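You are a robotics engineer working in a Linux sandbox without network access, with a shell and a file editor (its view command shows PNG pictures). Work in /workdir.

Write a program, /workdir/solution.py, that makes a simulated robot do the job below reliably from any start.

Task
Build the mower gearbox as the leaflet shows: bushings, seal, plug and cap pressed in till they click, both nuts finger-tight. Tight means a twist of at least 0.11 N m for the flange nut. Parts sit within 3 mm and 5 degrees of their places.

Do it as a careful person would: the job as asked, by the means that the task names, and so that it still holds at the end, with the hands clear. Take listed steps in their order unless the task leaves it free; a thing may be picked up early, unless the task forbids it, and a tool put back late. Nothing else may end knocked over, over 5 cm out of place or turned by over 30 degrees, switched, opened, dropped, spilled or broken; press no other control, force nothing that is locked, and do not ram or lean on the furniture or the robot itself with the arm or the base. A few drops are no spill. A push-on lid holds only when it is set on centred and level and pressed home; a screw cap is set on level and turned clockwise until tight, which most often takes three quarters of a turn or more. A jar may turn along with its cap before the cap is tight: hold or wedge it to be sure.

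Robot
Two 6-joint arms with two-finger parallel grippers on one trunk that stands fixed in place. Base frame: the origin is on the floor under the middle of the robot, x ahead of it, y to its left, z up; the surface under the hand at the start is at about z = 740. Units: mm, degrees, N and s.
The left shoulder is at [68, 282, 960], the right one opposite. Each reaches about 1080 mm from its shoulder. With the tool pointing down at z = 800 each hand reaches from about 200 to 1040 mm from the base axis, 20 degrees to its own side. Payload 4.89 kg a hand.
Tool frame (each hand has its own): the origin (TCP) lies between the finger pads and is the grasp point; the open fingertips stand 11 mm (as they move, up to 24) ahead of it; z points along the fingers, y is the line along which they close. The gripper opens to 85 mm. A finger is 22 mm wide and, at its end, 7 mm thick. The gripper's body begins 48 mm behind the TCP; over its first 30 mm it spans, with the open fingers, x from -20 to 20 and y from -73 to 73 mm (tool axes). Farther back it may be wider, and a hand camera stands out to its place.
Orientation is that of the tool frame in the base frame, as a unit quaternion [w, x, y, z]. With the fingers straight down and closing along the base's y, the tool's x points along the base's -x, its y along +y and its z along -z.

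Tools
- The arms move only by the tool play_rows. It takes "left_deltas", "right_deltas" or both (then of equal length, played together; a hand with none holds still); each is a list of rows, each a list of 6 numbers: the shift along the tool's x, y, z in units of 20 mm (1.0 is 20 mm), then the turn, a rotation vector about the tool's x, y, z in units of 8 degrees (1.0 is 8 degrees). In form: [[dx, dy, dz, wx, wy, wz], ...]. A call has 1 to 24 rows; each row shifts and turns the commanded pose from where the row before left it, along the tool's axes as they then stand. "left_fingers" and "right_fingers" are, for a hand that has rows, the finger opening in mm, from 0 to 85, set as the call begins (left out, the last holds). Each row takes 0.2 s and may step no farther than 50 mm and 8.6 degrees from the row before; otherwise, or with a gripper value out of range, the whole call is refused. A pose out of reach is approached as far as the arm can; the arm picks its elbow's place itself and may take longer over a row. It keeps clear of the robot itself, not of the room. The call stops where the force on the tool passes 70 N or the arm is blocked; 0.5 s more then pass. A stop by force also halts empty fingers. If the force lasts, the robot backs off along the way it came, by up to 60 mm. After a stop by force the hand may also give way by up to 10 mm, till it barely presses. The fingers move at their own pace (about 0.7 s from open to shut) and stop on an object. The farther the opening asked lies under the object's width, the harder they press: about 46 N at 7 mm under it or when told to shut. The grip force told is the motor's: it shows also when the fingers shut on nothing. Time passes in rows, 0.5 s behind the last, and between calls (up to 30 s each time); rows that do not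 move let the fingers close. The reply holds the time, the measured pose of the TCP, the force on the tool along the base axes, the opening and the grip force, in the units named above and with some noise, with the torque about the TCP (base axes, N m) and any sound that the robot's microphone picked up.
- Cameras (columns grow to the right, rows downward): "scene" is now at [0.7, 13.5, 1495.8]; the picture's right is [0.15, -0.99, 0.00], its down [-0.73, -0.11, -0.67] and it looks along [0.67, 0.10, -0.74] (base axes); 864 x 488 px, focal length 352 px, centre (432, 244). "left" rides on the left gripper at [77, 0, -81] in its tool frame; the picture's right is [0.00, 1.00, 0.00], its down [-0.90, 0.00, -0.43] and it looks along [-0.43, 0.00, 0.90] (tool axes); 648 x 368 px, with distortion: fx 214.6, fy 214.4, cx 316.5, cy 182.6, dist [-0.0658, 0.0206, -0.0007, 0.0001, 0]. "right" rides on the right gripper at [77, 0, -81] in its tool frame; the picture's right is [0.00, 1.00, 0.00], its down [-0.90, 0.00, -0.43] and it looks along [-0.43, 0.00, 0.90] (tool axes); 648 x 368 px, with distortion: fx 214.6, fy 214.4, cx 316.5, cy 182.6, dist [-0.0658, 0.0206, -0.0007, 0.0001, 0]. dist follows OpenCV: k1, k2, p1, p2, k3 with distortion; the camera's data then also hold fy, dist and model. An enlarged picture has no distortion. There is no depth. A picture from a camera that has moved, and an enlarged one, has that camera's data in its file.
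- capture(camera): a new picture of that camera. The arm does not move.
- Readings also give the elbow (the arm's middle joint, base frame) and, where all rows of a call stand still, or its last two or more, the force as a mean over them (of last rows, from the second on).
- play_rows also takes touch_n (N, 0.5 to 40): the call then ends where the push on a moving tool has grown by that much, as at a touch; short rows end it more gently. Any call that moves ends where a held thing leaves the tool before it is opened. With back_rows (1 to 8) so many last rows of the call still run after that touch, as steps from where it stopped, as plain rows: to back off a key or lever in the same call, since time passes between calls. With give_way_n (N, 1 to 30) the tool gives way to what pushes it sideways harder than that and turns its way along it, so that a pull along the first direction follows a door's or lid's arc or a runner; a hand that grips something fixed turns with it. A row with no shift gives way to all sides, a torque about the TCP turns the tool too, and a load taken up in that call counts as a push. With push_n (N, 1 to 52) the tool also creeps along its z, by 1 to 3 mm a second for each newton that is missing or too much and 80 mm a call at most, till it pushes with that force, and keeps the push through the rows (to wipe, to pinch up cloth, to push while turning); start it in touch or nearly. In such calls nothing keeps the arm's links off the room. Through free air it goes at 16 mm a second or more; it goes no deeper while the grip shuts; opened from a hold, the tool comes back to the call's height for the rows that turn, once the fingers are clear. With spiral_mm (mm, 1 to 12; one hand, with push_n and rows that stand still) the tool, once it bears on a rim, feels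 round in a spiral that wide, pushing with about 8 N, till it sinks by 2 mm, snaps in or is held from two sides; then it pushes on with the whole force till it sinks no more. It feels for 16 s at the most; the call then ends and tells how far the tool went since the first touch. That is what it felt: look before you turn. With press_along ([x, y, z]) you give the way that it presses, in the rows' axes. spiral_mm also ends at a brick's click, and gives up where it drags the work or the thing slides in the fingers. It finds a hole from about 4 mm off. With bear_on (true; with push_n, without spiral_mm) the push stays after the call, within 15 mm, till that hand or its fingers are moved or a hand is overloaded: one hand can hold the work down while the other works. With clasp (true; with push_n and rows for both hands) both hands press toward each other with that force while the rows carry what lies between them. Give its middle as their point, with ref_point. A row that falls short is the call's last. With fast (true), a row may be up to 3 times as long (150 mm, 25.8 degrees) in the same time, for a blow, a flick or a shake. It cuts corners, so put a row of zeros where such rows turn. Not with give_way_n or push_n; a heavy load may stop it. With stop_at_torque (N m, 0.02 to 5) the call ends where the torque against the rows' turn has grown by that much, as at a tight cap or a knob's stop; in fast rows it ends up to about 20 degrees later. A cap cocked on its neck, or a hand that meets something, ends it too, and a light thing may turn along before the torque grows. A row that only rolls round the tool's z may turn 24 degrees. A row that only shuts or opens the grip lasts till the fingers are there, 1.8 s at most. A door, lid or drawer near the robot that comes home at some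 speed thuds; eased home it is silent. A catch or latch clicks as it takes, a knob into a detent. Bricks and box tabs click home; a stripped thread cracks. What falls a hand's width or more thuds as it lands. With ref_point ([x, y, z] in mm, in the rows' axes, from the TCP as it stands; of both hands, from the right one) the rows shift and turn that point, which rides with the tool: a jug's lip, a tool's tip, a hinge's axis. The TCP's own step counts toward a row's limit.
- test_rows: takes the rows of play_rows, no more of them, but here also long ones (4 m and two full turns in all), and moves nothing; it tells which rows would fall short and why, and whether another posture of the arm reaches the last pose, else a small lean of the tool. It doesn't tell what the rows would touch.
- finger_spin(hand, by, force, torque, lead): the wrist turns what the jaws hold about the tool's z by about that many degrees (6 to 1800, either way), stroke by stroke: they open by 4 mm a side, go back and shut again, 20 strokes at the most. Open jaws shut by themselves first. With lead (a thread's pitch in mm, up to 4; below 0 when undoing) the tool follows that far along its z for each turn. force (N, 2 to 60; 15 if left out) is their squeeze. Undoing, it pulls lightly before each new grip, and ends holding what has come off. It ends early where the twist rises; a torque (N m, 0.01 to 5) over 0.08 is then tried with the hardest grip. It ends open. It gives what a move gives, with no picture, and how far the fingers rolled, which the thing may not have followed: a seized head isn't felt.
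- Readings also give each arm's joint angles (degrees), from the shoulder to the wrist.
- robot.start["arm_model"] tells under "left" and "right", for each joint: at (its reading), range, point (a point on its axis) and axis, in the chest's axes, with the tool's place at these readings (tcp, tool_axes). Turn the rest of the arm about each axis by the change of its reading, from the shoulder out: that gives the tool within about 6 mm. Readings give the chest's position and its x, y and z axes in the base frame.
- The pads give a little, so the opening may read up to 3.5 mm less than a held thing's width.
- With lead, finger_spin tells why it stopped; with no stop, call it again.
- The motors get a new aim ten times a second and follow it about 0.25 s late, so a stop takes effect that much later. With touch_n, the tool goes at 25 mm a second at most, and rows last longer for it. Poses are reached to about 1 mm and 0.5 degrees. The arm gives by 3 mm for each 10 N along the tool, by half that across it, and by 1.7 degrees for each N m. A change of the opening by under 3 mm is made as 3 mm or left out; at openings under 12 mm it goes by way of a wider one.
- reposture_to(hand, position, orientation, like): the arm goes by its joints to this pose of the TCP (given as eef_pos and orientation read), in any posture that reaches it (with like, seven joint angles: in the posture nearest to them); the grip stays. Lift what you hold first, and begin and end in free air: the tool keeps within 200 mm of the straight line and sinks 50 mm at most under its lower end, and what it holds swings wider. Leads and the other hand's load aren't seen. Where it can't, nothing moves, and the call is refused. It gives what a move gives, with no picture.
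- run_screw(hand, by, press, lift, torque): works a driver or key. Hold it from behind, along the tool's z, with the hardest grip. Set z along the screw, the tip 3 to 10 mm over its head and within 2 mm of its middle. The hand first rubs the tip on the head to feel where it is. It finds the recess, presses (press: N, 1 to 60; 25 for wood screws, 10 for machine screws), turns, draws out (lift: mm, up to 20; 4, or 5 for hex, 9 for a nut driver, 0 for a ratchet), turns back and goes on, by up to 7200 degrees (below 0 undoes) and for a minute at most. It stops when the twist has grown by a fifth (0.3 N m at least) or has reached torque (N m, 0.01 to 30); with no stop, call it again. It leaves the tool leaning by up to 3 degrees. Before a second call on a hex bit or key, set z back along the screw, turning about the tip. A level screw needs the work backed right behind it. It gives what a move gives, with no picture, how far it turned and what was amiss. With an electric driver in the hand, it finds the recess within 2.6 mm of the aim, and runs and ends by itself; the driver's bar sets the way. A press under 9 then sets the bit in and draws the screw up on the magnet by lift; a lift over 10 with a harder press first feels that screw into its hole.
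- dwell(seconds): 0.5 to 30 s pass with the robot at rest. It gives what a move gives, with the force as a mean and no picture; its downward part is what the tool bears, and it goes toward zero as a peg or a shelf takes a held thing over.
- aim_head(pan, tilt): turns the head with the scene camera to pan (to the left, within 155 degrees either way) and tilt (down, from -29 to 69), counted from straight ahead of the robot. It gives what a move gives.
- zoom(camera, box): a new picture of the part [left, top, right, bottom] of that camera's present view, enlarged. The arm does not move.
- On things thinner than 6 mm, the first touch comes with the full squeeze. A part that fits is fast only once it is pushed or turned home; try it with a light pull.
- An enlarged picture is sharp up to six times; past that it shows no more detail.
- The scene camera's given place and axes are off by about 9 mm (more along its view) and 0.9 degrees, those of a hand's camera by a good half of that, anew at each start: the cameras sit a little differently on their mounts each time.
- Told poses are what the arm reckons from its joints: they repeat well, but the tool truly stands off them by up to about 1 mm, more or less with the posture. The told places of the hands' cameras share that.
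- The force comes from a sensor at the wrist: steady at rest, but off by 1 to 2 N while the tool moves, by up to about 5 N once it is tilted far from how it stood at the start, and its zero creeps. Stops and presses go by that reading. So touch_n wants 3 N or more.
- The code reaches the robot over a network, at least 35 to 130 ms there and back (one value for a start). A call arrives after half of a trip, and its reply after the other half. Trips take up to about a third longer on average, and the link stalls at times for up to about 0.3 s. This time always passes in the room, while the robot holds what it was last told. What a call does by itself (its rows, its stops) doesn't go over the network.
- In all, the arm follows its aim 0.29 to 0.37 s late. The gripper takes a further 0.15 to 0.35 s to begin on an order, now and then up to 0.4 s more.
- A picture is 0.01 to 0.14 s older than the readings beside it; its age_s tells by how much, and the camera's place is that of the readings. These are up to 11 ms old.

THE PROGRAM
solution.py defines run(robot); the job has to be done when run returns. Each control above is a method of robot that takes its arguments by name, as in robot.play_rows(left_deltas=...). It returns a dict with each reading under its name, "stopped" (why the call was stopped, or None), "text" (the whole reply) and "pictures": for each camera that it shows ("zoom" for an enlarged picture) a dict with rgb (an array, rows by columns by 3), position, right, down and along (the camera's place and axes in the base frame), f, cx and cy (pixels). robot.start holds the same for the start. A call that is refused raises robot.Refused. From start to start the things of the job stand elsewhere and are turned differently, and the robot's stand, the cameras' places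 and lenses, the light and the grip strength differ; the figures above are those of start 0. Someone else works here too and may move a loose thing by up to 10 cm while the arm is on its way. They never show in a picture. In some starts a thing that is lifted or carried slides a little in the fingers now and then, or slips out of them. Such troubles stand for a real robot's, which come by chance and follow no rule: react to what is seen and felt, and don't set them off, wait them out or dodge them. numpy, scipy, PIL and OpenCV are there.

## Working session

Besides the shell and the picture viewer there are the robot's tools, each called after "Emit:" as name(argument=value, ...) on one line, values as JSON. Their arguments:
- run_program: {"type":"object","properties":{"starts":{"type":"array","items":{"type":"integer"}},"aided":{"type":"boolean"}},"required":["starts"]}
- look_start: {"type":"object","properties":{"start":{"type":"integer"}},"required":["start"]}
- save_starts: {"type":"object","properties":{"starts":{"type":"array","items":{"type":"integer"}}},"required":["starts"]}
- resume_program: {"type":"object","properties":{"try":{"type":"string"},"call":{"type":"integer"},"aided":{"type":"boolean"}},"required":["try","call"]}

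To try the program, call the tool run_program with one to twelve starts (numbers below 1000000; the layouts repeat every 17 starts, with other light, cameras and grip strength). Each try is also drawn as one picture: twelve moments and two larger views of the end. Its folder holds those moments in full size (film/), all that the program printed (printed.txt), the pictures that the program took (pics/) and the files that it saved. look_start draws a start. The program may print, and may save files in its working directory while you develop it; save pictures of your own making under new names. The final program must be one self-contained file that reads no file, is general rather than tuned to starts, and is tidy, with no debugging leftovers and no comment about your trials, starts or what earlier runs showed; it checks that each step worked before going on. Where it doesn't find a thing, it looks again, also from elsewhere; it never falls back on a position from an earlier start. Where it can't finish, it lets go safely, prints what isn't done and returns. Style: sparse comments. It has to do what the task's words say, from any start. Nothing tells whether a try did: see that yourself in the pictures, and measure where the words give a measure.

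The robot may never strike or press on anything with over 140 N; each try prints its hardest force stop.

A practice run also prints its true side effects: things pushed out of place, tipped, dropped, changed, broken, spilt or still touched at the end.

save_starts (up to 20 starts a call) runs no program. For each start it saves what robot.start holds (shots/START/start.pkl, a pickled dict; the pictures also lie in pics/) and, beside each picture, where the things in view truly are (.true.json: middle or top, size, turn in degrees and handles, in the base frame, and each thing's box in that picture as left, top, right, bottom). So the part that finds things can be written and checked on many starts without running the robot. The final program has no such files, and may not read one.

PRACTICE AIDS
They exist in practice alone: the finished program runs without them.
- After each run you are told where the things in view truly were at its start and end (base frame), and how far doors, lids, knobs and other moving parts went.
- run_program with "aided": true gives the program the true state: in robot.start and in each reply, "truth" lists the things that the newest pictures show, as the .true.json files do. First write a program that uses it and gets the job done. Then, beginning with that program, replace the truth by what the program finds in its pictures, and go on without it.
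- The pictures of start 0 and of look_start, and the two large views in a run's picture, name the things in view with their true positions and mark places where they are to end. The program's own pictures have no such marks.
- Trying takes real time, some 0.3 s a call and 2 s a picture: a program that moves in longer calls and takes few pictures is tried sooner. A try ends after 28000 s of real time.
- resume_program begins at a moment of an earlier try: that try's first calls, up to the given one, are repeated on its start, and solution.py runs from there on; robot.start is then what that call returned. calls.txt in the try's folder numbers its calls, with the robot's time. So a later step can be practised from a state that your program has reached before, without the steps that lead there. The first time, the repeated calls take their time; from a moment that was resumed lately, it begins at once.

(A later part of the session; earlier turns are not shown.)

```bash
cd /workdir/dev/src; cat 40_hand.py 50_bench.py
```

```text
# ---------------------------------------------------------------- arms

STILL = [0.0] * 6
STIFFNESS = 2.5
SPAN = 880.0
WRIST = 60.0
BACK = np.vstack([corners(b) for b in gripper_boxes(85)[:3]])


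class Rig:
    """The robot and its latest readings."""

    def __init__(self, robot):
        self.robot, self.reply, self.clicked = robot, robot.start, False
        self.hands = [Hand(self, "left", 1), Hand(self, "right", -1)]

    def call(self, control, **arguments):
        try:
            reply = getattr(self.robot, control)(**arguments)
        except self.robot.Refused as refusal:
            self.reply = self.robot.dwell(seconds=0.5)
            raise Trouble(f"{control} was refused: {refusal}")
        self.clicked |= any(row.startswith("heard") and ("snap" in row or "click" in row) for row in reply["text"].splitlines())
        if "left_eef_pos" in reply:
            self.reply = reply
            for hand in self.hands:
                if hand.load:
                    hand.load.T = hand.pose @ hand.hold
        return reply

    def play(self, rows, fingers=None, **options):
        """Plays the rows of one or both hands; tells why they were stopped, if they were."""
        count = max(map(len, rows.values()))
        for first in range(0, count, 24):
            arguments = dict(options)
            for hand, own in rows.items():
                arguments[f"{hand.name}_deltas"] = (own + [STILL] * (count - len(own)))[first:first + 24]
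                if fingers is not None:
                    arguments[f"{hand.name}_fingers"] = float(np.clip(fingers, 0, 85))
            stopped = self.call("play_rows", **arguments)["stopped"]
            if stopped:
                return stopped
        return None

    def go(self, paths, fingers=None):
        """Moves hands through free air; a path is a list of poses, each perhaps with its mm a row."""
        stopped = self.play({hand: hand.rows([*path, None]) for hand, path in paths.items()}, fingers)
        astray = [hand.name for hand in paths if hand.settle() > 12]
        if stopped or astray:
            raise Trouble(f"a move ended early: {stopped or astray}")


class Hand:
    def __init__(self, rig, name, side):
        self.rig, self.name, self.side = rig, name, side
        start = rig.robot.start
        self.lens = start["pictures"][name]
        self.mount = inv(self.pose) @ told_pose(self.lens)
        self.shoulder = np.add(start["chest position"], start["arm_model"][name]["point"][0])
        self.aim, self.camera = self.pose, Camera()
        self.load, self.hold, self.grasp, self.width, self.misses = None, None, None, 0.0, 0
        self.seeming, self.clarity = None, 0.0

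    def read(self, key):
        return self.rig.reply[f"{self.name}_{key}"]

    @property
    def pose(self):
        T = move(*self.read("eef_pos"))
        T[:3, :3] = Rotation.from_quat(np.roll(self.read("orientation"), -1)).as_matrix()
        return T

    @property
    def opening(self):
        return self.read("gripper_width")

    def plane(self, T):
        """The direction in which the arm stretches out to reach this pose, and its wrist's place."""
        wrist = apply(T, [0, 0, -242]) - self.shoulder
        return bearing(wrist) + self.side * np.degrees(np.arcsin(127 / max(norm(wrist[:2]), 128))), wrist

    def roll(self, T):
        return wrap(heading(T @ DOWN) - self.plane(T)[0])

    def joints(self, T):
        """The wrist's three joints at this pose, from the shoulder; there are none near where they line up."""
        angle, wrist = self.plane(T)
        across = turn(z=angle)[:3, 1]
        link = np.cross(T[:3, 2], across)
        joint = wrist - 100 * link / norm(link)
        return np.array([wrist, joint, joint - across * (joint @ across)] * bool(norm(link) > 0.45)).reshape(-1, 3)

    def stretch(self, T):
        """The distance that upper arm and forearm, 817 mm together, have to span."""
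        return next((norm(joint) for joint in self.joints(T)[2:]), 1000.0)

    def room(self, T, opening, cloud):
        """How far the gripper and the wrist keep from a cloud of points at this pose, and the wrist from the bench."""
        gaps = [min(norm(cloud - joint, axis=1).min(initial=999), joint[2] - BENCH - 15) - WRIST
                for joint in self.joints(T) + self.shoulder]
        return min([clearance(T, opening, cloud), *gaps])

    def reaches(self, T, spare=0.0):
        return 250 < self.stretch(T) < 797 - spare and abs(self.roll(T)) < 163

    def spans(self, points, spare=0.0):
        """Whether the hand can work straight down at these points of the bench."""
        return norm(points[..., :2] - self.shoulder[:2], axis=-1) < SPAN - spare

    def between(self, start, goal, step=45.0):
        """Poses that lead to the goal; the wrist turns the way that avoids its stop."""
        yaws = [self.roll(T) + self.plane(T)[0] for T in (start, goal)]
        tilts = [gap(turn(z=yaw) @ DOWN, T)[3:] for yaw, T in zip(yaws, (start, goal))]
        shift, swing = goal[:3, 3] - start[:3, 3], np.hypot(yaws[1] - yaws[0], norm(tilts[1] - tilts[0]))
        count = int(max(1, np.ceil(norm(shift) / step), np.ceil(swing / min(7.6, step))))
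        for t in np.arange(1, count + 1) / count:
            T = tool(start[:3, 3] + t * shift, yaws[0] + t * (yaws[1] - yaws[0]))
            T = T @ turn(*(tilts[0] + t * (tilts[1] - tilts[0])))
            yield move(*turn(z=self.plane(T)[0])[:3, 0] * -np.clip(self.stretch(T) - 802, 0, 60)) @ T

    def rows(self, path):
        """Rows from the present aim along a path; None in it is a pause."""
        rows = []
        for leg in path:
            if leg is None:
                rows.append(STILL)
                continue
            for T in self.between(self.aim, *(leg if isinstance(leg, tuple) else [leg])):
                for left in range(int(norm(T[:3, 3] - self.aim[:3, 3]) / 49) + 1, 0, -1):
                    row = gap(self.aim, T) / left
                    rows.append((row / [20, 20, 20, 8, 8, 8]).tolist())
                    self.aim = self.aim @ screw(row)
        return rows

    def settle(self):
        """Brings the reckoned aim nearer to the measured pose and tells how far they were apart."""
        off = gap(self.aim, self.pose)
        self.aim = self.aim @ screw(off * np.repeat([1 if norm(off[:3]) > 1 else 0.35, 1 if norm(off[3:]) > 0.5 else 0.35], 3))
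        return norm(off[:3]) + norm(off[3:])

    def go(self, *path, fingers=None):
        self.rig.go({self: path}, fingers)

    def blockers(self):
        fingers = Thing(Shape("fingers", [], boxes=gripper_boxes(self.opening + 1.2)[3:]), self.pose)
        return [fingers, self.load] if self.load else [fingers]

    def lowest(self, T, droop=0.0):
        """The height of the lowest point of the hand and its load; its back and wrist count as lower by droop."""
        points = [corners(b) for opening in (20, 85) for b in gripper_boxes(opening)]
        if self.load:
            points.append(apply(self.hold, self.load.shape.skin))
        back = min([apply(T, BACK)[:, 2].min(), *self.joints(T)[:, 2] + self.shoulder[2] - WRIST])
        return min(apply(T, np.vstack(points))[:, 2].min(), back - droop)

    def grip(self, opening):
        if self.rig.play({self: [STILL] * 2}, opening):
            self.rig.play({self: [STILL] * 2})
        self.settle()

    def lower(self, goal, force, beyond=6.0, step=3.0):
        """Goes down to beyond the goal unless pushed back that hard; returns the height left over the goal."""
        stopped = self.rig.play({self: self.rows([(above(goal, -beyond), step), None, None])}, touch_n=force)
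        left = self.pose[2, 3] - goal[2, 3]
        if stopped:
            self.aim = above(goal, left)
        note("lower", left, gap(goal, self.pose))
        return left

    def press(self, force, count=12, **options):
        """Pushes straight down with this force."""
        if lean(self.aim @ DOWN) > 2:
            options["press_along"] = (-self.aim[2, :3]).tolist()
        self.rig.play({self: [STILL] * count}, push_n=force, **options)
        self.aim = above(self.pose, 0 if "spiral_mm" in options else -self.read("ft_force")[2] / STIFFNESS)

    def lookouts(self, point, yaw, distance, pitch=0.0, slant=0.0):
        """Poses whose camera sees the point from that far, slant degrees off the fingers' direction.

        Each leans a little more toward the shoulder than the one before.
        """
        ray = turn(y=-slant)[:3, 2] * distance
        T = tool((0, 0, 0), yaw, pitch) @ move(*-(self.mount @ self.camera.fix)[:3, 3] - ray)
        axis = turn(z=bearing(point - self.shoulder))[:3, 1]
        return filter(self.reaches, (move(*point) @ turn(*-tilt * axis) @ T for tilt in range(0, 50, 4)))

    def zoom(self, box):
        picture = self.rig.call("zoom", camera=self.name, box=[float(b) for b in box])["pictures"]["zoom"]
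        view = View(picture, self.camera, self.blockers())
        # The camera's told place and the tool's differ by a little; the tool's is the one that counts.
        view.told[:3, 3] = self.pose[:3, 3] - view.told[:3, :3] @ inv(self.mount)[:3, 3]
        return view

    def snap(self, points, margin=4.0):
        """An enlarged picture of these points and a margin (mm) round them."""
        q = apply(inv(self.pose @ self.mount @ self.camera.fix), np.reshape(points, (-1, 3)))
        lens, xy = self.lens, q[:, :2] / np.maximum(q[:, 2:], 20)
        r2 = np.minimum((xy ** 2).sum(1, keepdims=True), 3)
        uv = lens["f"] * xy * (1 + lens["dist"][0] * r2 + lens["dist"][1] * r2 ** 2) + (lens["cx"], lens["cy"])
        size = np.array(lens["rgb"].shape[1::-1])
        need = np.ptp(uv, axis=0) + 2 * margin * lens["f"] / np.median(q[:, 2])
        half = size / 2 * np.clip((need / size).max(), 1 / 6, 1)
        middle = np.clip((uv.min(0) + uv.max(0)) / 2, half, size - half)
        return self.zoom([*middle - half, *middle + half])



# ---------------------------------------------------------------- the bench

LOW, HIGH = np.array([202.0, -620.0]), np.array([1190.0, 760.0])
CELL, FRONT = 4.0, 330.0
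USUAL = {INPUT: 0.55, OUTPUT: 0.65, CLUSTER: 0.68, DOWEL: 0.68}
USUAL_FALLEN = {INPUT: 0.42, OUTPUT: 0.48, DOWEL: 0.5, NUT: 0.56, CLUSTER: 0.55}
VIVID = (BUSHING, CLUSTER, NUT, SEAL, CAP)
LEDGES = {RACK: (6, 18), CASE: (12, 24), COVER: (33,)}
ODD_TILTS = (15, 35, 55, 75, 105, 135, 160)


def usual(thing):
    """The support that such a thing has as a rule."""
    return USUAL_FALLEN.get(thing.shape, 0.7) if thing.fallen else USUAL.get(thing.shape, 0.85)


def showing(views, thing):
    ends = apply(thing.T, [(0, 0, 0), (0, 0, min(thing.shape.height, 56))])
    return [view for view in views if view.shows(view.project(ends)).all()]


def make_out(top, views, shape, z=0.0):
    """The places where a large thing may stand as (support, thing), the likeliest first."""
    found = []
    for score, guess in top.find(shape, stances(shape, z), 5):
        own = [view for view in views if view.shows(view.project(guess.middle))]
        for view in sorted(own, key=lambda view: -len(view.trace(guess)[0]))[:2]:
            thing = Thing(shape, guess.T)
            spot(thing, view, 20, slack=ROUGH, swing=4)
            support = fit_ends(thing, view, ROUGH)
            thing.T = level(thing.T, guess.place[2])
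            found.append((score + support, support, thing))
    return [hit[1:] for hit in sorted(found, key=lambda hit: -hit[0])]


def gone(thing, views, others):
    """Whether the views would show the thing if it were still there, and do not."""
    own = [view for view in showing(views, thing) if view.sees(thing, others, 0.5)]
    supports = [fit(Thing(thing.shape, thing.T), [view], STANDING, (2.5, 1.5, 1.2, 1), others) for view in own]
    wood, seen = bare(own, thing.place + ring(thing.shape.radius / 3, 0)[:, :3])
    return bool(own) and max(supports) < 0.55 * usual(thing) and wood.sum() > 0.6 * seen.sum()


def inside(body, points):
    """How deep these points lie within the outline of a body, seen from above."""
    hull = cv2.convexHull(np.float32(body[:, :2]))
    return np.array([cv2.pointPolygonTest(hull, (float(x), float(y)), True) for x, y, _ in points])


def overlap(a, b):
    """Whether two things would stand in each other."""
    small, large = sorted((a, b), key=lambda thing: thing.shape.radius)
    if norm(a.middle[:2] - b.middle[:2]) > large.shape.radius + large.shape.height:
        return False
    return inside(large.skin(), [small.middle])[0] > -0.6 * small.shape.radius


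def alike(a, b):
    return a.shape is b.shape and norm(a.middle[:2] - b.middle[:2]) < 8 + a.shape.size / 3


def ledges(place, shape, known):
    """The heights over the bench at which a part may rest near a place."""
    heights, bench = set(), True
    for thing in known:
        if thing.shape in LEDGES:
            depth = inside(thing.skin(), [place])[0]
            if depth > -shape.size / 2:
                heights |= {round(thing.place[2] - BENCH + z) for z in LEDGES[thing.shape]}
            bench &= depth < 25
        elif thing.shape in (CLUSTER, OUTPUT) and not thing.fallen and norm(thing.place[:2] - place[:2]) < 26 + shape.size / 2:
            heights.add(round(thing.place[2] - BENCH + KIT[thing.shape][2]))
    return sorted(heights | {0} if bench else heights)


def paint(grid, points, margin, value, low=LOW):
    """Sets the cells that lie under the points' hull, grown by the margin."""
    hull = cv2.convexHull(np.int32((points[:, 1::-1] - low[::-1]) / CELL + 0.5))
    cv2.fillConvexPoly(grid, hull, value)
    cv2.polylines(grid, [hull], True, value, max(1, round(2 * margin / CELL)))
    return grid


class Bench:
    """What stands where, as far as the cameras have seen."""

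    def __init__(self):
        self.loose, self.wrong, self.rack = [], [], None
        self.cells = np.dstack(np.meshgrid(*(np.arange(a, b, CELL) for a, b in zip(LOW, HIGH)), [BENCH], indexing="ij"))
        self.covered, self.wood, self.sure = np.zeros((3, *self.cells.shape[:2]), "u1")
        self.strangers, self.spikes, self.wall = np.zeros((3, 0, 3))
        self.clutter = None

    def learn_wood(self, views):
        cells = self.cells[self.cells[:, 0, 0] >= FRONT]
        tints = [view.tint(cells)[view.shows(view.project(cells))] for view in views]
        views[0].camera.wood = np.median(np.vstack(tints), axis=0)[:2]

    def chart(self, views, known):
        """Maps what else covers the wood, and takes it to be the taller the wider it is."""
        wood, seen = bare(views, self.cells, known)
        self.wood[seen], self.covered[seen] = wood[seen], ~wood[seen]
        for thing in known:
            paint(self.covered, thing.skin(), 6 + thing.shape.height / 5, 0)
        taken = cv2.medianBlur(self.covered, 3) & (np.cumsum(self.wood, axis=0) > 12)
        depth = CELL * cv2.distanceTransform(taken, cv2.DIST_L2, 3)
        count = np.cumsum(taken, axis=0)
        run = CELL * (count - np.maximum.accumulate(count * (1 - taken), axis=0))
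        large = cv2.dilate(np.uint8(depth > 45), np.ones((31, 31))) > 0
        height = np.minimum(12 + 2.2 * np.where(large, run, depth), 270) * (depth > CELL)
        sparse = np.indices(height.shape).sum(0) % 3 == 0
        self.strangers = np.vstack([self.cells[(height > z) & (sparse | (depth < 12))] + (0, 0, z + 10)
                                    for z in range(10, 270, 20)])

    def free_places(self, thing, known, margin):
        """Where on the bench the thing could stand, turned as it is, with this much room all round."""
        free = self.sure.copy()
        free[cv2.medianBlur(self.covered, 3) > 0] = 0
        for other in known:
            paint(free, other.skin(), 2, 0)
        size = int((thing.shape.radius + margin) / CELL) + 1
        stamp = paint(np.zeros((2 * size + 1,) * 2, "u1"), thing.skin(), margin, 1, thing.place[:2] - size * CELL)
        return self.cells[::3, ::3][cv2.erode(free, stamp, borderValue=0)[::3, ::3] > 0]

    def holes(self):
        return apply(self.rack.T, [(x, y, 0) for x, y in RACK_HOLES])[:, :2]

    def foot(self, bench, place):
        """The height at which a thing stands there: a hole of the rack takes it 6 mm over the bench."""
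        return bench + 6 * (norm(self.holes() - place[:2], axis=1).min() < 6)

    def on_wood(self, thing, views):
        """The share of bare wood round a thing."""
        if overlap(thing, self.rack):
            return float(thing.place[2] > self.rack.place[2] + 3)
        wood, seen = bare(views, thing.place + ring(thing.shape.radius + 7, 0)[:, :3])
        return wood.sum() / max(seen.sum(), 1)

    def suspects(self, views, shapes, low, high, known):
        """Things of these shapes that the views of one camera may show, each with its merit."""
        camera, out = views[0].camera, []
        top = TopView(views, low, high, 1.0, camera.bench)
        for shape in shapes:
            found = [thing for _, thing in top.find(shape, stances(shape), 25)]
            if shape in (INPUT, IDLER, OUTPUT, DOWEL):
                found += [thing for _, thing in top.find(shape, stances(shape, 6), 25) if overlap(thing, self.rack)]
                found += [Thing(shape, move(x, y, camera.bench + 6)) for x, y in self.holes()]
            for thing in found:
                own = showing(views, thing)
                if not own or abs(thing.place[2] - self.foot(camera.bench, thing.place)) > 1:
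                    continue
                doubt = 0.3 * max(off_colour(thing, own) - 0.7, 0) + max(0.85 - self.on_wood(thing, own), 0)
                if doubt > 0.5 or any(overlap(thing, other) for other in known):
                    continue
                racked = thing.place[2] > camera.bench + 3
                fits = [Thing(shape, thing.T) for _ in own]
                support = np.mean([fit(t, [view], (1, 1, 0.7, 0.005, 0.005, 5), (1.5, 1.2, 1)) for t, view in zip(fits, own)])
                doubt += 0.1 * max(np.ptp([t.place[:2] for t in fits], axis=0).max() - 1, 0)
                end_on = all(norm(view.eye[:2] - thing.place[:2]) < 60 for view in own)
                doubt += {IDLER: 0.3 * (end_on or not racked), DOWEL: 0.4 * racked}.get(shape, 0)
                out.append((support / usual(thing) - doubt, thing))
        return out

    def stands(self, thing):
        """Whether a part stands upright on the bench or in the rack."""
        return lean(thing.T) < 1 and abs(thing.place[2] - self.foot(BENCH, thing.place)) < 3.5

    def crowded(self, thing, others):
        """Whether there is anything near a part that it could lean on."""
        points = np.vstack([self.strangers] + [other.skin() for other in others])
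        return norm(points[:, :2] - thing.middle[:2], axis=1).min() < 1.3 * thing.shape.size + 5

    def unexplained(self, views, known):
        return [view.without(known, [t for t in known if t in self.loose and t.shape in KIT]) for view in views]

    def learn_clutter(self, views, known):
        """Notes what shows before anything has been moved.

        What shows outside the kit's area may be thin and tall. A wall is taken to stand a little behind that area.
        """
        marks, seen = self.marks(self.unexplained(views, known))
        self.clutter = 0.8 * cv2.dilate(np.float32(np.where(seen, marks, 0.5)), np.ones((5, 5)))
        for thing in known:
            if thing.shape in (CASE, COVER):
                paint(self.clutter, thing.skin(), 16, 0)
        kit = np.vstack([thing.skin() for thing in known])
        back = kit[:, 0].max() + 150
        self.wall = np.mgrid[back:back + 50:40, LOW[1]:HIGH[1]:20, BENCH:BENCH + 420:20].reshape(3, -1).T
        foreign = (self.clutter > 0.15) & (paint(np.zeros_like(self.sure), kit, 60, 1) == 0) & (self.cells[..., 0] > 500)
        self.spikes = np.vstack([self.cells[::3, ::3][foreign[::3, ::3]] + (0, 0, z) for z in range(10, 170, 25)])
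        paint(self.sure, corners([kit.min(0), kit.max(0)]), 60, 1)[foreign | (self.cells[..., 0] < FRONT)] = 0
        self.clutter[cv2.morphologyEx(self.covered, cv2.MORPH_OPEN, np.ones((11, 11))) > 0] = 1
        self.clutter[self.cells[..., 0] > back - 20] = 1

    def cluttered(self, thing):
        """A doubt about a thing that is seen where something else showed from the start."""
        cell = np.clip((thing.middle[:2] - LOW) // CELL, 0, np.subtract(self.clutter.shape, 1))
        return np.clip(self.clutter[tuple(np.int32(cell))] - 0.25, 0, 0.3 if self.stands(thing) else 1)

    def marks(self, views):
        """How thickly strong edges that are heeded lie on each cell, and which cells are seen."""
        total, seen = np.zeros((2, *self.wood.shape), "f4")
        for view in views:
            edges = norm(edge_field(view.image, 0.07), axis=2) * view.heeded
            uv = view.project(self.cells + (0, 0, 8))
            total += view.shows(uv) * sample(cv2.GaussianBlur(edges, (0, 0), 4 * view.K[0, 0] / (view.eye[2] - BENCH)), uv)[..., 0]
            seen += view.shows(uv)
        return total / np.maximum(seen, 1), seen > 0

    def strays(self, views, shapes, known):
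        """Things of these shapes that may have come down where something new shows, each with its merit."""
        views, out = self.unexplained(views, known), []
        heat = self.marks(views)[0] - self.clutter
        large = sum(paint(np.zeros_like(self.wood), thing.skin(), 3, 1) for thing in known if thing.shape in LEDGES) > 0
        for part, count, bonus in ((heat * ~large, 12, 0.2), (heat * large, 8, -0.1)):
            for _ in range(count):
                cell = np.unravel_index(part.argmax(), part.shape)
                if part[cell] < 0.12:
                    break
                cv2.circle(part, tuple(map(int, cell[::-1])), 5, 0, -1)
                place = self.cells[cell]
                own = sorted((view for view in views if view.shows(view.project(place))), key=lambda view: norm(view.eye - place))[:2]
                for shape in shapes:
                    support, thing = make_out_lie(shape, own, place, ledges(place, shape, known))
                    merit = min(support / usual(thing), 1.1) + bonus - max(0.5 - heat[cell], 0) - 0.15 * (len(own) < 2)
                    merit = max(merit, min(heat[cell] + 0.2, 0.62))
                    out.append((merit - 0.3 * max(off_colour(thing, own) - 1, 0), thing))
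                    note("stray", place[:2], heat[cell], large[cell], support, off_colour(thing, own), lean(thing.T), out[-1][0])
        return out

    def admit(self, suspects, wanted, confirm):
        """Takes the likeliest suspects that are confirmed as the wanted things."""
        wanted, tried = list(wanted), []
        suspects = [(merit - 0.3 * sum(alike(thing, other) for other in self.wrong), thing) for merit, thing in suspects]
        for merit, thing in sorted(suspects, key=lambda hit: -hit[0] + 0.4 * (hit[1].shape is DOWEL)):
            if merit < 0.55 or thing.shape not in wanted or len(tried) > 4 or any(alike(thing, t) for t in tried):
                continue
            if any(alike(thing, t) or self.stands(thing) and self.stands(t) and overlap(thing, t) for t in self.loose if t.shape in KIT):
                continue
            if confirm(thing):
                wanted.remove(thing.shape)
                self.loose.append(thing)
            else:
                tried.append(thing)
        self.wrong += tried
```

```bash
cd /workdir/dev/src; sed -n 1,330p 60_worker.py
```

```text
# ---------------------------------------------------------------- finding and handling things

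# Height of the fingertips over the thing's foot; width there; the turns of the hand that suit it.
Grip = namedtuple("Grip", "tip width every phase x y squeeze", defaults=(0, 0, 0, 0, 10))
GRIPS = {
    CASE: Grip(6, 76, 180), COVER: Grip(15, 76, 180), BUSHING: Grip(6.5, 22), INPUT: Grip(32, 15),
    IDLER: Grip(30, 9.9), CLUSTER: Grip(15, 26.7, 30, 15), OUTPUT: Grip(52, 9.9), DOWEL: Grip(13, 10),
    NUT: Grip(3.5, 13.8, 60), PLUG: Grip(9, 16), SEAL: Grip(1.8, 24.2, squeeze=3.4), PULLEY: Grip(1.2, 47.8),
    CAP: Grip(2.5, 18),
}
BY_THE_BOSS = Grip(35, 24.8, x=BORES[1])
Plan = namedtuple("Plan", "merit thing hand grip yaw pitch opening")
PITCHES = (0, 12, 24, 36)
CRUISE = 118.0
# The lean from which a part still settles on its foot with ease.
STEADY = {CLUSTER: 40, PULLEY: 34, SEAL: 28, CAP: 20, NUT: 27, BUSHING: 10, PLUG: 6, DOWEL: 5}
NEAR_SPANS = (1.5, 1.2, 0.8, 0.5, 0.3)


def grasp_pose(thing, grip, yaw, pitch=0.0):
    """A tilted finger takes a low thing near its lower corner."""
    aside = -np.clip(pitch / 3, -5, 5) * (thing.shape.height < 20)
    tip = max(grip.tip, 1.2 + (11 - abs(aside)) * abs(np.sin(np.radians(pitch))))
    yaw -= heading(thing.T)
    if grip.every:
        yaw += wrap(grip.phase - yaw, grip.every)
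    return thing.T @ tool((grip.x, 0, tip), yaw, pitch) @ move(-aside, 0, -fingertip(grip.width))


def planned_hold(plan):
    return inv(grasp_pose(plan.thing, plan.grip, plan.yaw, plan.pitch)) @ plan.thing.T


def way_costs(shape, hold, width):
    """The pitches of the hand at which a held part could be let go, and what speaks against each."""
    x, _, z = hold[:3, 2]
    pitches = np.degrees(np.arctan2(x, -z)) % 3 + np.arange(-75, 73, 3)
    up = np.array([np.sin(np.radians(pitches)), 0 * pitches, -np.cos(np.radians(pitches))])
    leans = np.degrees(np.arccos(np.clip(hold[:3, 2] @ up, -1, 1)))
    leans = np.minimum(leans, 180 - leans) if shape in REVERSIBLE else leans
    part, fingers = (apply(hold, shape.skin) @ up).min(0), fingertip(width) * up[2] - 11 * np.abs(up[0])
    hover, steady = np.maximum(part - fingers + 0.8, 0), STEADY.get(shape, 1.5)
    standing = 2 * (leans / steady) ** 2 + 2 * (hover / min(steady / 2, 8)) ** 2
    headlong = leans > (105 if shape is BUSHING else 126)
    lying = 8 + leans / 30 + 7 * headlong + hover / 3 + np.abs(leans[:, None] - RESTS[shape]).min(1) / 6
    costs = np.where(standing < 3.5, standing, lying) + steepness(pitches)
    return pitches, costs + 99 * ((BACK @ up).min(0) < np.minimum(part, fingers) + 12)


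def steepness(pitch):
    return np.maximum(np.abs(pitch) - 40, 0) / 12 + np.abs(pitch) / 100


def ways_down(shape, hold, width):
    """Poses about a point of the bench in which a held part can be let go, the best first."""
    pitches, costs = way_costs(shape, hold, width)
    poses = [tool((0, 0, 0), 0, pitches[k]) @ hold for k in np.argsort(costs) if costs[k] < 99]
    return [move(*-apply(T, (0, 0, shape.height / 2))[:2], -apply(T, shape.skin)[:, 2].min()) @ T for T in poses]


def pinches(thing):
    """The grips that would hold a part however it lies, as (firmness, pose of the tool, grip)."""
    body = apply(thing.T, thing.shape.body())
    (*_, floor), (*_, top), reach = body.min(0), body.max(0), thing.shape.size + 12
    for aside, pitch in product(range(0, 360, 15), range(-56, 57, 8)):
        if aside % (180 if 8 < lean(thing.T) < 172 else 45) and pitch % 24:
            continue
        frame = tool((*thing.middle[:2], floor), bearing(thing.T[:, 2]) + aside, pitch)
        x, y, z = np.float32(apply(inv(frame), body).T)
        sin, cos = np.sin(np.radians(pitch)), np.cos(np.radians(pitch))
        tips = np.array([(u, h + 11 * abs(sin)) for h in (1.2, 3, 4.8, 7, 10, 16, 24, 34, 45) if h < top - floor - 2
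                         for u in np.arange(-reach, reach, reach / 11)]) @ [[cos, sin], [sin, -cos]]
        cover = np.minimum(11 - np.abs(x - np.float32(tips[:, :1])), np.float32(tips[:, 1:]) - z)
        sides = []
        for sign in (1, -1):
            out = np.where(cover > -1.5, sign * y, -99)
            behind = out.max(1, keepdims=True) - out
            touch = np.float32((behind < 0.6) & (cover > 0))
            mx, mz, square = (touch @ np.c_[x, z, x * x + z * z]).T / np.maximum(touch.sum(1), 1)
            spread = np.sqrt(np.maximum(square - mx ** 2 - mz ** 2, 0))
            sides.append(np.c_[mx, sign * out.max(1), mz, np.minimum((cover - 8 * behind).max(1), 6), np.minimum(spread, 4)])
        for tip, a, b in zip(tips, *sides):
            width, (depth, spread), middle = a[1] - b[1], np.minimum(a[3:], b[3:]), (a[:3] + b[:3]) / 2
            skew = norm((a - b)[:3:2]) / max(width, 1)
            if depth > 2 and 5 < width < 74 and skew < 0.6:
                point = apply(frame, middle)
                firmness = 0.8 * depth + spread / 2 - 4 * skew - norm(point - thing.middle) / 25 - steepness(pitch)
                gx, gy, gz = apply(inv(thing.T), point)
                grip = GRIPS[thing.shape]._replace(tip=gz, width=width, every=0, x=gx, y=gy)
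                yield firmness, frame @ move(tip[0], middle[1], tip[1] - fingertip(width)), grip


class Mover:
    """Brings the hands and their cameras to places, clear of what is known to stand on the bench."""

    def __init__(self, robot):
        self.rig, self.bench = Rig(robot), Bench()
        self.hands = self.rig.hands
        self.case, self.built = None, {}

    def things(self, *without):
        things = self.case, self.bench.rack, *self.bench.loose, *self.built.values()
        return [thing for thing in things if thing is not None and thing not in without]

    def cloud(self, place, *without):
        """Points on everything near a place."""
        points = np.vstack([self.bench.strangers, self.bench.wall] + [thing.skin() for thing in self.things(*without)])
        return points[norm(points[:, :2] - place[:2], axis=1) < 280]

    def surroundings(self, thing):
        """Points on everything near a thing, also on the flat faces that it may lie on."""
        return np.vstack([self.cloud(thing.middle, thing)] + [apply(t.T, t.shape.tops()) for t in self.things(thing)])

    def venture(self, hand, T, opening):
        """A cost, from 0 to 6, for reaching in among things whose height is not known."""
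        spikes = self.bench.spikes[norm(self.bench.spikes[:, :2] - T[:2, 3], axis=1) < 320]
        return np.clip(4 - hand.room(T, opening, spikes), 0, 18) / 3

    def home(self, hand):
        return tool((400, 520 * hand.side, BENCH + 270), 0)

    def parked(self, hand):
        return norm(hand.aim[:3, 3] - self.home(hand)[:3, 3]) < 30

    def hand_for(self, point):
        return max(self.hands, key=lambda h: (h.spans(point), not self.parked(h), -norm(point - h.shoulder)))

    def leeway(self, hand, way):
        """How far the hand and its load keep from tall strangers along the way, 15 mm at the most."""
        tall, least = self.bench.strangers[self.bench.strangers[:, 2] > BENCH + CRUISE - 30], 15.0
        for T in (T for a, b in zip(way, way[1:]) for T in hand.between(a, b)):
            least = min(least, clearance(T, 85, tall))
            if hand.load:
                foot = (T @ hand.hold)[:3, 3]
                beside = tall[tall[:, 2] > foot[2] - 15, :2] - foot[:2]
                least = min(least, norm(beside, axis=1).min(initial=999) - hand.load.shape.radius)
        return least

    def route(self, hand, goal):
        """Up over the parts, across and down to the goal; tall things are passed on the robot's side."""
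        if norm(goal[:2, 3] - hand.aim[:2, 3]) < 5 and norm(gap(hand.aim, goal)[3:]) < 4:
            return [(goal, 25)]
        ends = [above(T, max(hand.camera.bench + CRUISE - hand.lowest(T, 55), 0)) for T in (hand.aim, goal)]
        ways = [ends] + [[ends[0], *(move(min(x - T[0, 3], 0)) @ T for T in ends), ends[1]] for x in (720, 560)]
        way = max(ways, key=lambda way: self.leeway(hand, way))
        path = [(way[0], 30)] * bool(way[0][2, 3] > hand.aim[2, 3] + 3) + way[1:]
        return path + [None, (goal, 20)] * bool(way[-1][2, 3] > goal[2, 3])

    def park(self, hand):
        if not self.parked(hand):
            hand.go(*self.route(hand, self.home(hand)))

    def travel(self, hand, goal, fingers=None):
        self.park(self.hands[hand.side > 0])
        hand.go(*self.route(hand, goal), fingers=fingers)

    def lookout(self, hand, point, yaw, distance, pitch=0.0, slant=0.0):
        """A pose with the camera over a point, or as near to that as reach and room allow."""
        cloud = self.cloud(point, hand.load)
        for aside, farther in product((0, 45, -45, 90, -90), (0, 40, 90)):
            for T in hand.lookouts(point, yaw + aside, distance + farther, pitch, slant):
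                high = hand.lowest(T) > hand.camera.bench + CRUISE
                if high and clearance(T, 85, cloud) > 20 and not self.venture(hand, T, 85):
                    return T
        return None

    def look_at(self, hand, *how, fingers=None):
        T = self.lookout(hand, *how)
        if T is None:
            raise Trouble("there is no place to look from")
        self.travel(hand, T, fingers)


class Finder(Mover):
    """Keeps track of where things are; doubt is a thing whose place has to be looked at again."""

    def __init__(self, robot):
        super().__init__(robot)
        self.doubt, self.scans = None, 0

    def casting(self):
        """The topmost casting of the gearbox."""
        return next((thing for thing in self.built.values() if thing.shape is COVER), self.case)

    def shift_gearbox(self, T):
        """Moves the whole gearbox so that its topmost casting has this pose."""
        shift = T @ inv(self.casting().T)
        for thing in (self.case, *self.built.values()):
            thing.T = shift @ thing.T

    def scan(self):
        """Both cameras go over the bench, each time a little aside of before; returns the views of each."""
        for hand in self.hands:
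            self.park(hand)
        groups, shift = [[] for _ in self.hands], (0, 55, -55)[self.scans % 3]
        self.scans += 1
        for y, order in ((130, 1), (-130, -1)):
            for x, distance in ((320, 320), (480, 320), (645, 320), (820, 320), (1000, 390))[::order]:
                points = [np.array([max(x - abs(shift), 300), 70 + 260 * hand.side + y + shift, BENCH]) for hand in self.hands]
                self.rig.go({hand: [next(hand.lookouts(p, 0, distance, 0, 10))] for hand, p in zip(self.hands, points)})
                for views, hand, p in zip(groups, self.hands, points):
                    views.append(hand.snap([p + (a, b, 0) for a in (-125, 125 + 30 * (x > 900)) for b in (-170, 170)], 0))
        return groups

    def calibrate(self, hand, candidates):
        """Corrects the hand's camera on the first of these castings that proves to be one."""
        for thing in candidates:
            base, views = hand.plane(tool(thing.place, 0))[0], []
            for yaw, *how in ((-110, 270, 0, 12), (-50, 300, -20, 24), (0, 250, 0, 0), (110, 270, 0, 12), (110, 250, 20, 8)):
                self.look_at(hand, thing.middle, base + yaw, *how)
                views.append(hand.snap(thing.skin(), 12))
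            support = calibrate(Thing(thing.shape, thing.T), views)
            note("calibrated", hand.name, thing.shape.name, support, gap(np.eye(4), hand.camera.fix), hand.camera.bench, hand.camera.grey)
            if support > 0.72:
                return
            hand.camera.reset()
        raise Trouble("the castings were not found")

    def feel_bench(self, hand):
        """Touches a free place with shut fingers, which tells the height of the bench and so of the camera."""
        places = self.bench.free_places(Thing(PULLEY, self.case.T), self.things(), 30)
        for place in sorted(places[hand.spans(places, 70)], key=lambda p: norm(p - self.case.place))[:1]:
            goal = tool((*place[:2], hand.camera.bench + fingertip(0)), hand.plane(tool(place, 0))[0])
            self.travel(hand, above(goal, 12), 0)
            hand.lower(goal, 4, 8)
            hand.press(6, 4)
            rise = hand.pose[2, 3] - goal[2, 3]
            hand.go((above(goal, 25), 10))
            note("bench", hand.name, rise, hand.camera.bench + rise)
            if abs(rise) < 4.5:
                hand.camera.bench += rise
                hand.camera.fix = inv(hand.mount) @ move(z=-rise) @ hand.mount @ hand.camera.fix

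    def explore(self):
        """Finds the castings, corrects both cameras on them, and then makes out the other things."""
        groups = self.scan()
        views = sum(groups, [])

        def large_things():
            top = TopView(views, LOW, HIGH, 3.0, BENCH)
            found = [[thing for _, thing in make_out(top, views, shape)] for shape in (CASE, COVER, RACK)]
            if not all(found):
                raise Trouble("the castings were not found")
            self.case, self.bench.loose, self.bench.rack = found[0][0], found[1][:1], found[2][0]
            for own in groups:
                self.bench.learn_wood(own)
            return found

        cases, covers, _ = large_things()
        self.bench.chart(views, self.things())
        for hand in self.hands:
            self.calibrate(hand, sorted((cases[0], covers[0]), key=lambda t: norm(t.place - hand.shoulder)))
        large_things()
        self.take_stock(groups, LOW, HIGH)
        for _ in range(2):
            if self.missing():
                self.take_stock(self.scan(), LOW, HIGH)
        self.bench.learn_clutter(views, self.things())
        for hand in self.hands[::-1]:
            self.feel_bench(hand)

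    def missing(self):
        have = [thing.shape for thing in self.things() + [hand.load for hand in self.hands if hand.load]]
        return [shape for shape in KIT for _ in range(KIT[shape][0] - have.count(shape))]

    def take_stock(self, groups, low, high):
        """Finds the small parts that are missing and charts the rest of what the views show."""
        wanted, suspects = self.missing(), []
        castings = [thing for thing in self.things() if thing.shape in (CASE, COVER)]
        for views in groups * bool(wanted):
            eyes = np.array([view.eye[:2] for view in views])
            patch = np.maximum(low, eyes.min(0) - 230), np.minimum(high, eyes.max(0) + (340, 230))
            suspects += self.bench.suspects(views, dict.fromkeys(wanted), *patch, castings)
        if self.bench.clutter is None:
            self.bench.admit(suspects, wanted, lambda thing: True)
        elif wanted:
            suspects += self.bench.strays(sum(groups, []), dict.fromkeys(wanted), self.things())
            self.bench.admit([(merit - self.bench.cluttered(thing), thing) for merit, thing in suspects], wanted, self.examine)
        self.bench.chart(sum(groups, []), self.things())
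        note("stock", [(t.shape.name, t.place.round().tolist()) for t in self.bench.loose if t.shape in wanted], "of", len(wanted))

    def scout(self, place):
        return max(self.hands, key=lambda hand: (hand.spans(place, -60), not hand.load, -norm(place - hand.shoulder)))

    def examine(self, thing):
        """Makes out from two sides how a part stands or lies; tells whether it is there."""
        shape, middle, others, views = thing.shape, thing.middle, self.things(thing), []
        hand = self.scout(middle)
        for aside in (-50, 50):
            T = self.lookout(hand, middle, hand.plane(tool(middle, 0))[0] + aside, 200, 0, 20)
            if T is None:
                return False
            self.travel(hand, T)
            views += self.bench.unexplained([hand.snap(middle, (shape.height + shape.radius) / 2 + 16)], others)
        heights = ledges(middle, shape, others)
        support, seen = make_out_lie(shape, views, middle, heights)
        if support < 0.9 * usual(seen) and self.bench.crowded(thing, others):
            support, seen = max((support, seen), make_out_lie(shape, views, middle, heights, ODD_TILTS), key=lambda hit: hit[0])
        merit = support / usual(seen) - 0.25 * max(off_colour(seen, views) - 1.5, 0) - self.bench.cluttered(seen)
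        note("examine", shape.name, support, merit, off_colour(seen, views), lean(seen.T), seen.middle, seen.skin()[:, 2].min())
        for view in views:
            show("examine", view, [seen], others)
        if merit < (0.55 if shape in VIVID else 0.68) or seen.skin()[:, 2].min() < hand.camera.bench - 3.5:
            return False
        thing.T, thing.examined = above(seen.T, BENCH - hand.camera.bench), True
        if shape in REVERSIBLE and lean(thing.T) > 90:
            thing.T = thing.T @ move(z=shape.height) @ DOWN
        erect = Thing(shape, level(thing.T, thing.place[2]))
        if lean(thing.T) < 3.5 and self.bench.stands(erect):
            thing.T = erect.T
        return True

    def look_again(self, everywhere):
        """Brings what is known up to date round the doubted thing, or all over the bench."""
        if everywhere:
            groups, low, high = self.scan(), LOW, HIGH
        else:
            place, views = self.doubt.place, []
            hand = self.scout(place)
            for aside in (-70, 70):
                point = np.array([place[0], place[1] + aside, BENCH])
                self.look_at(hand, point, 0, 330, 0, 6)
                views.append(hand.snap([point + (a, b, 0) for a in (-135, 135) for b in (-170, 170)], 0))
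            groups, low, high = [views], place[:2] - 220, place[:2] + 220
        views, casting, doubted, self.doubt = sum(groups, []), self.casting(), self.doubt, None
        for thing in (casting, self.bench.rack, *self.bench.loose):
            if any(thing is hand.load for hand in self.hands):
                continue
```

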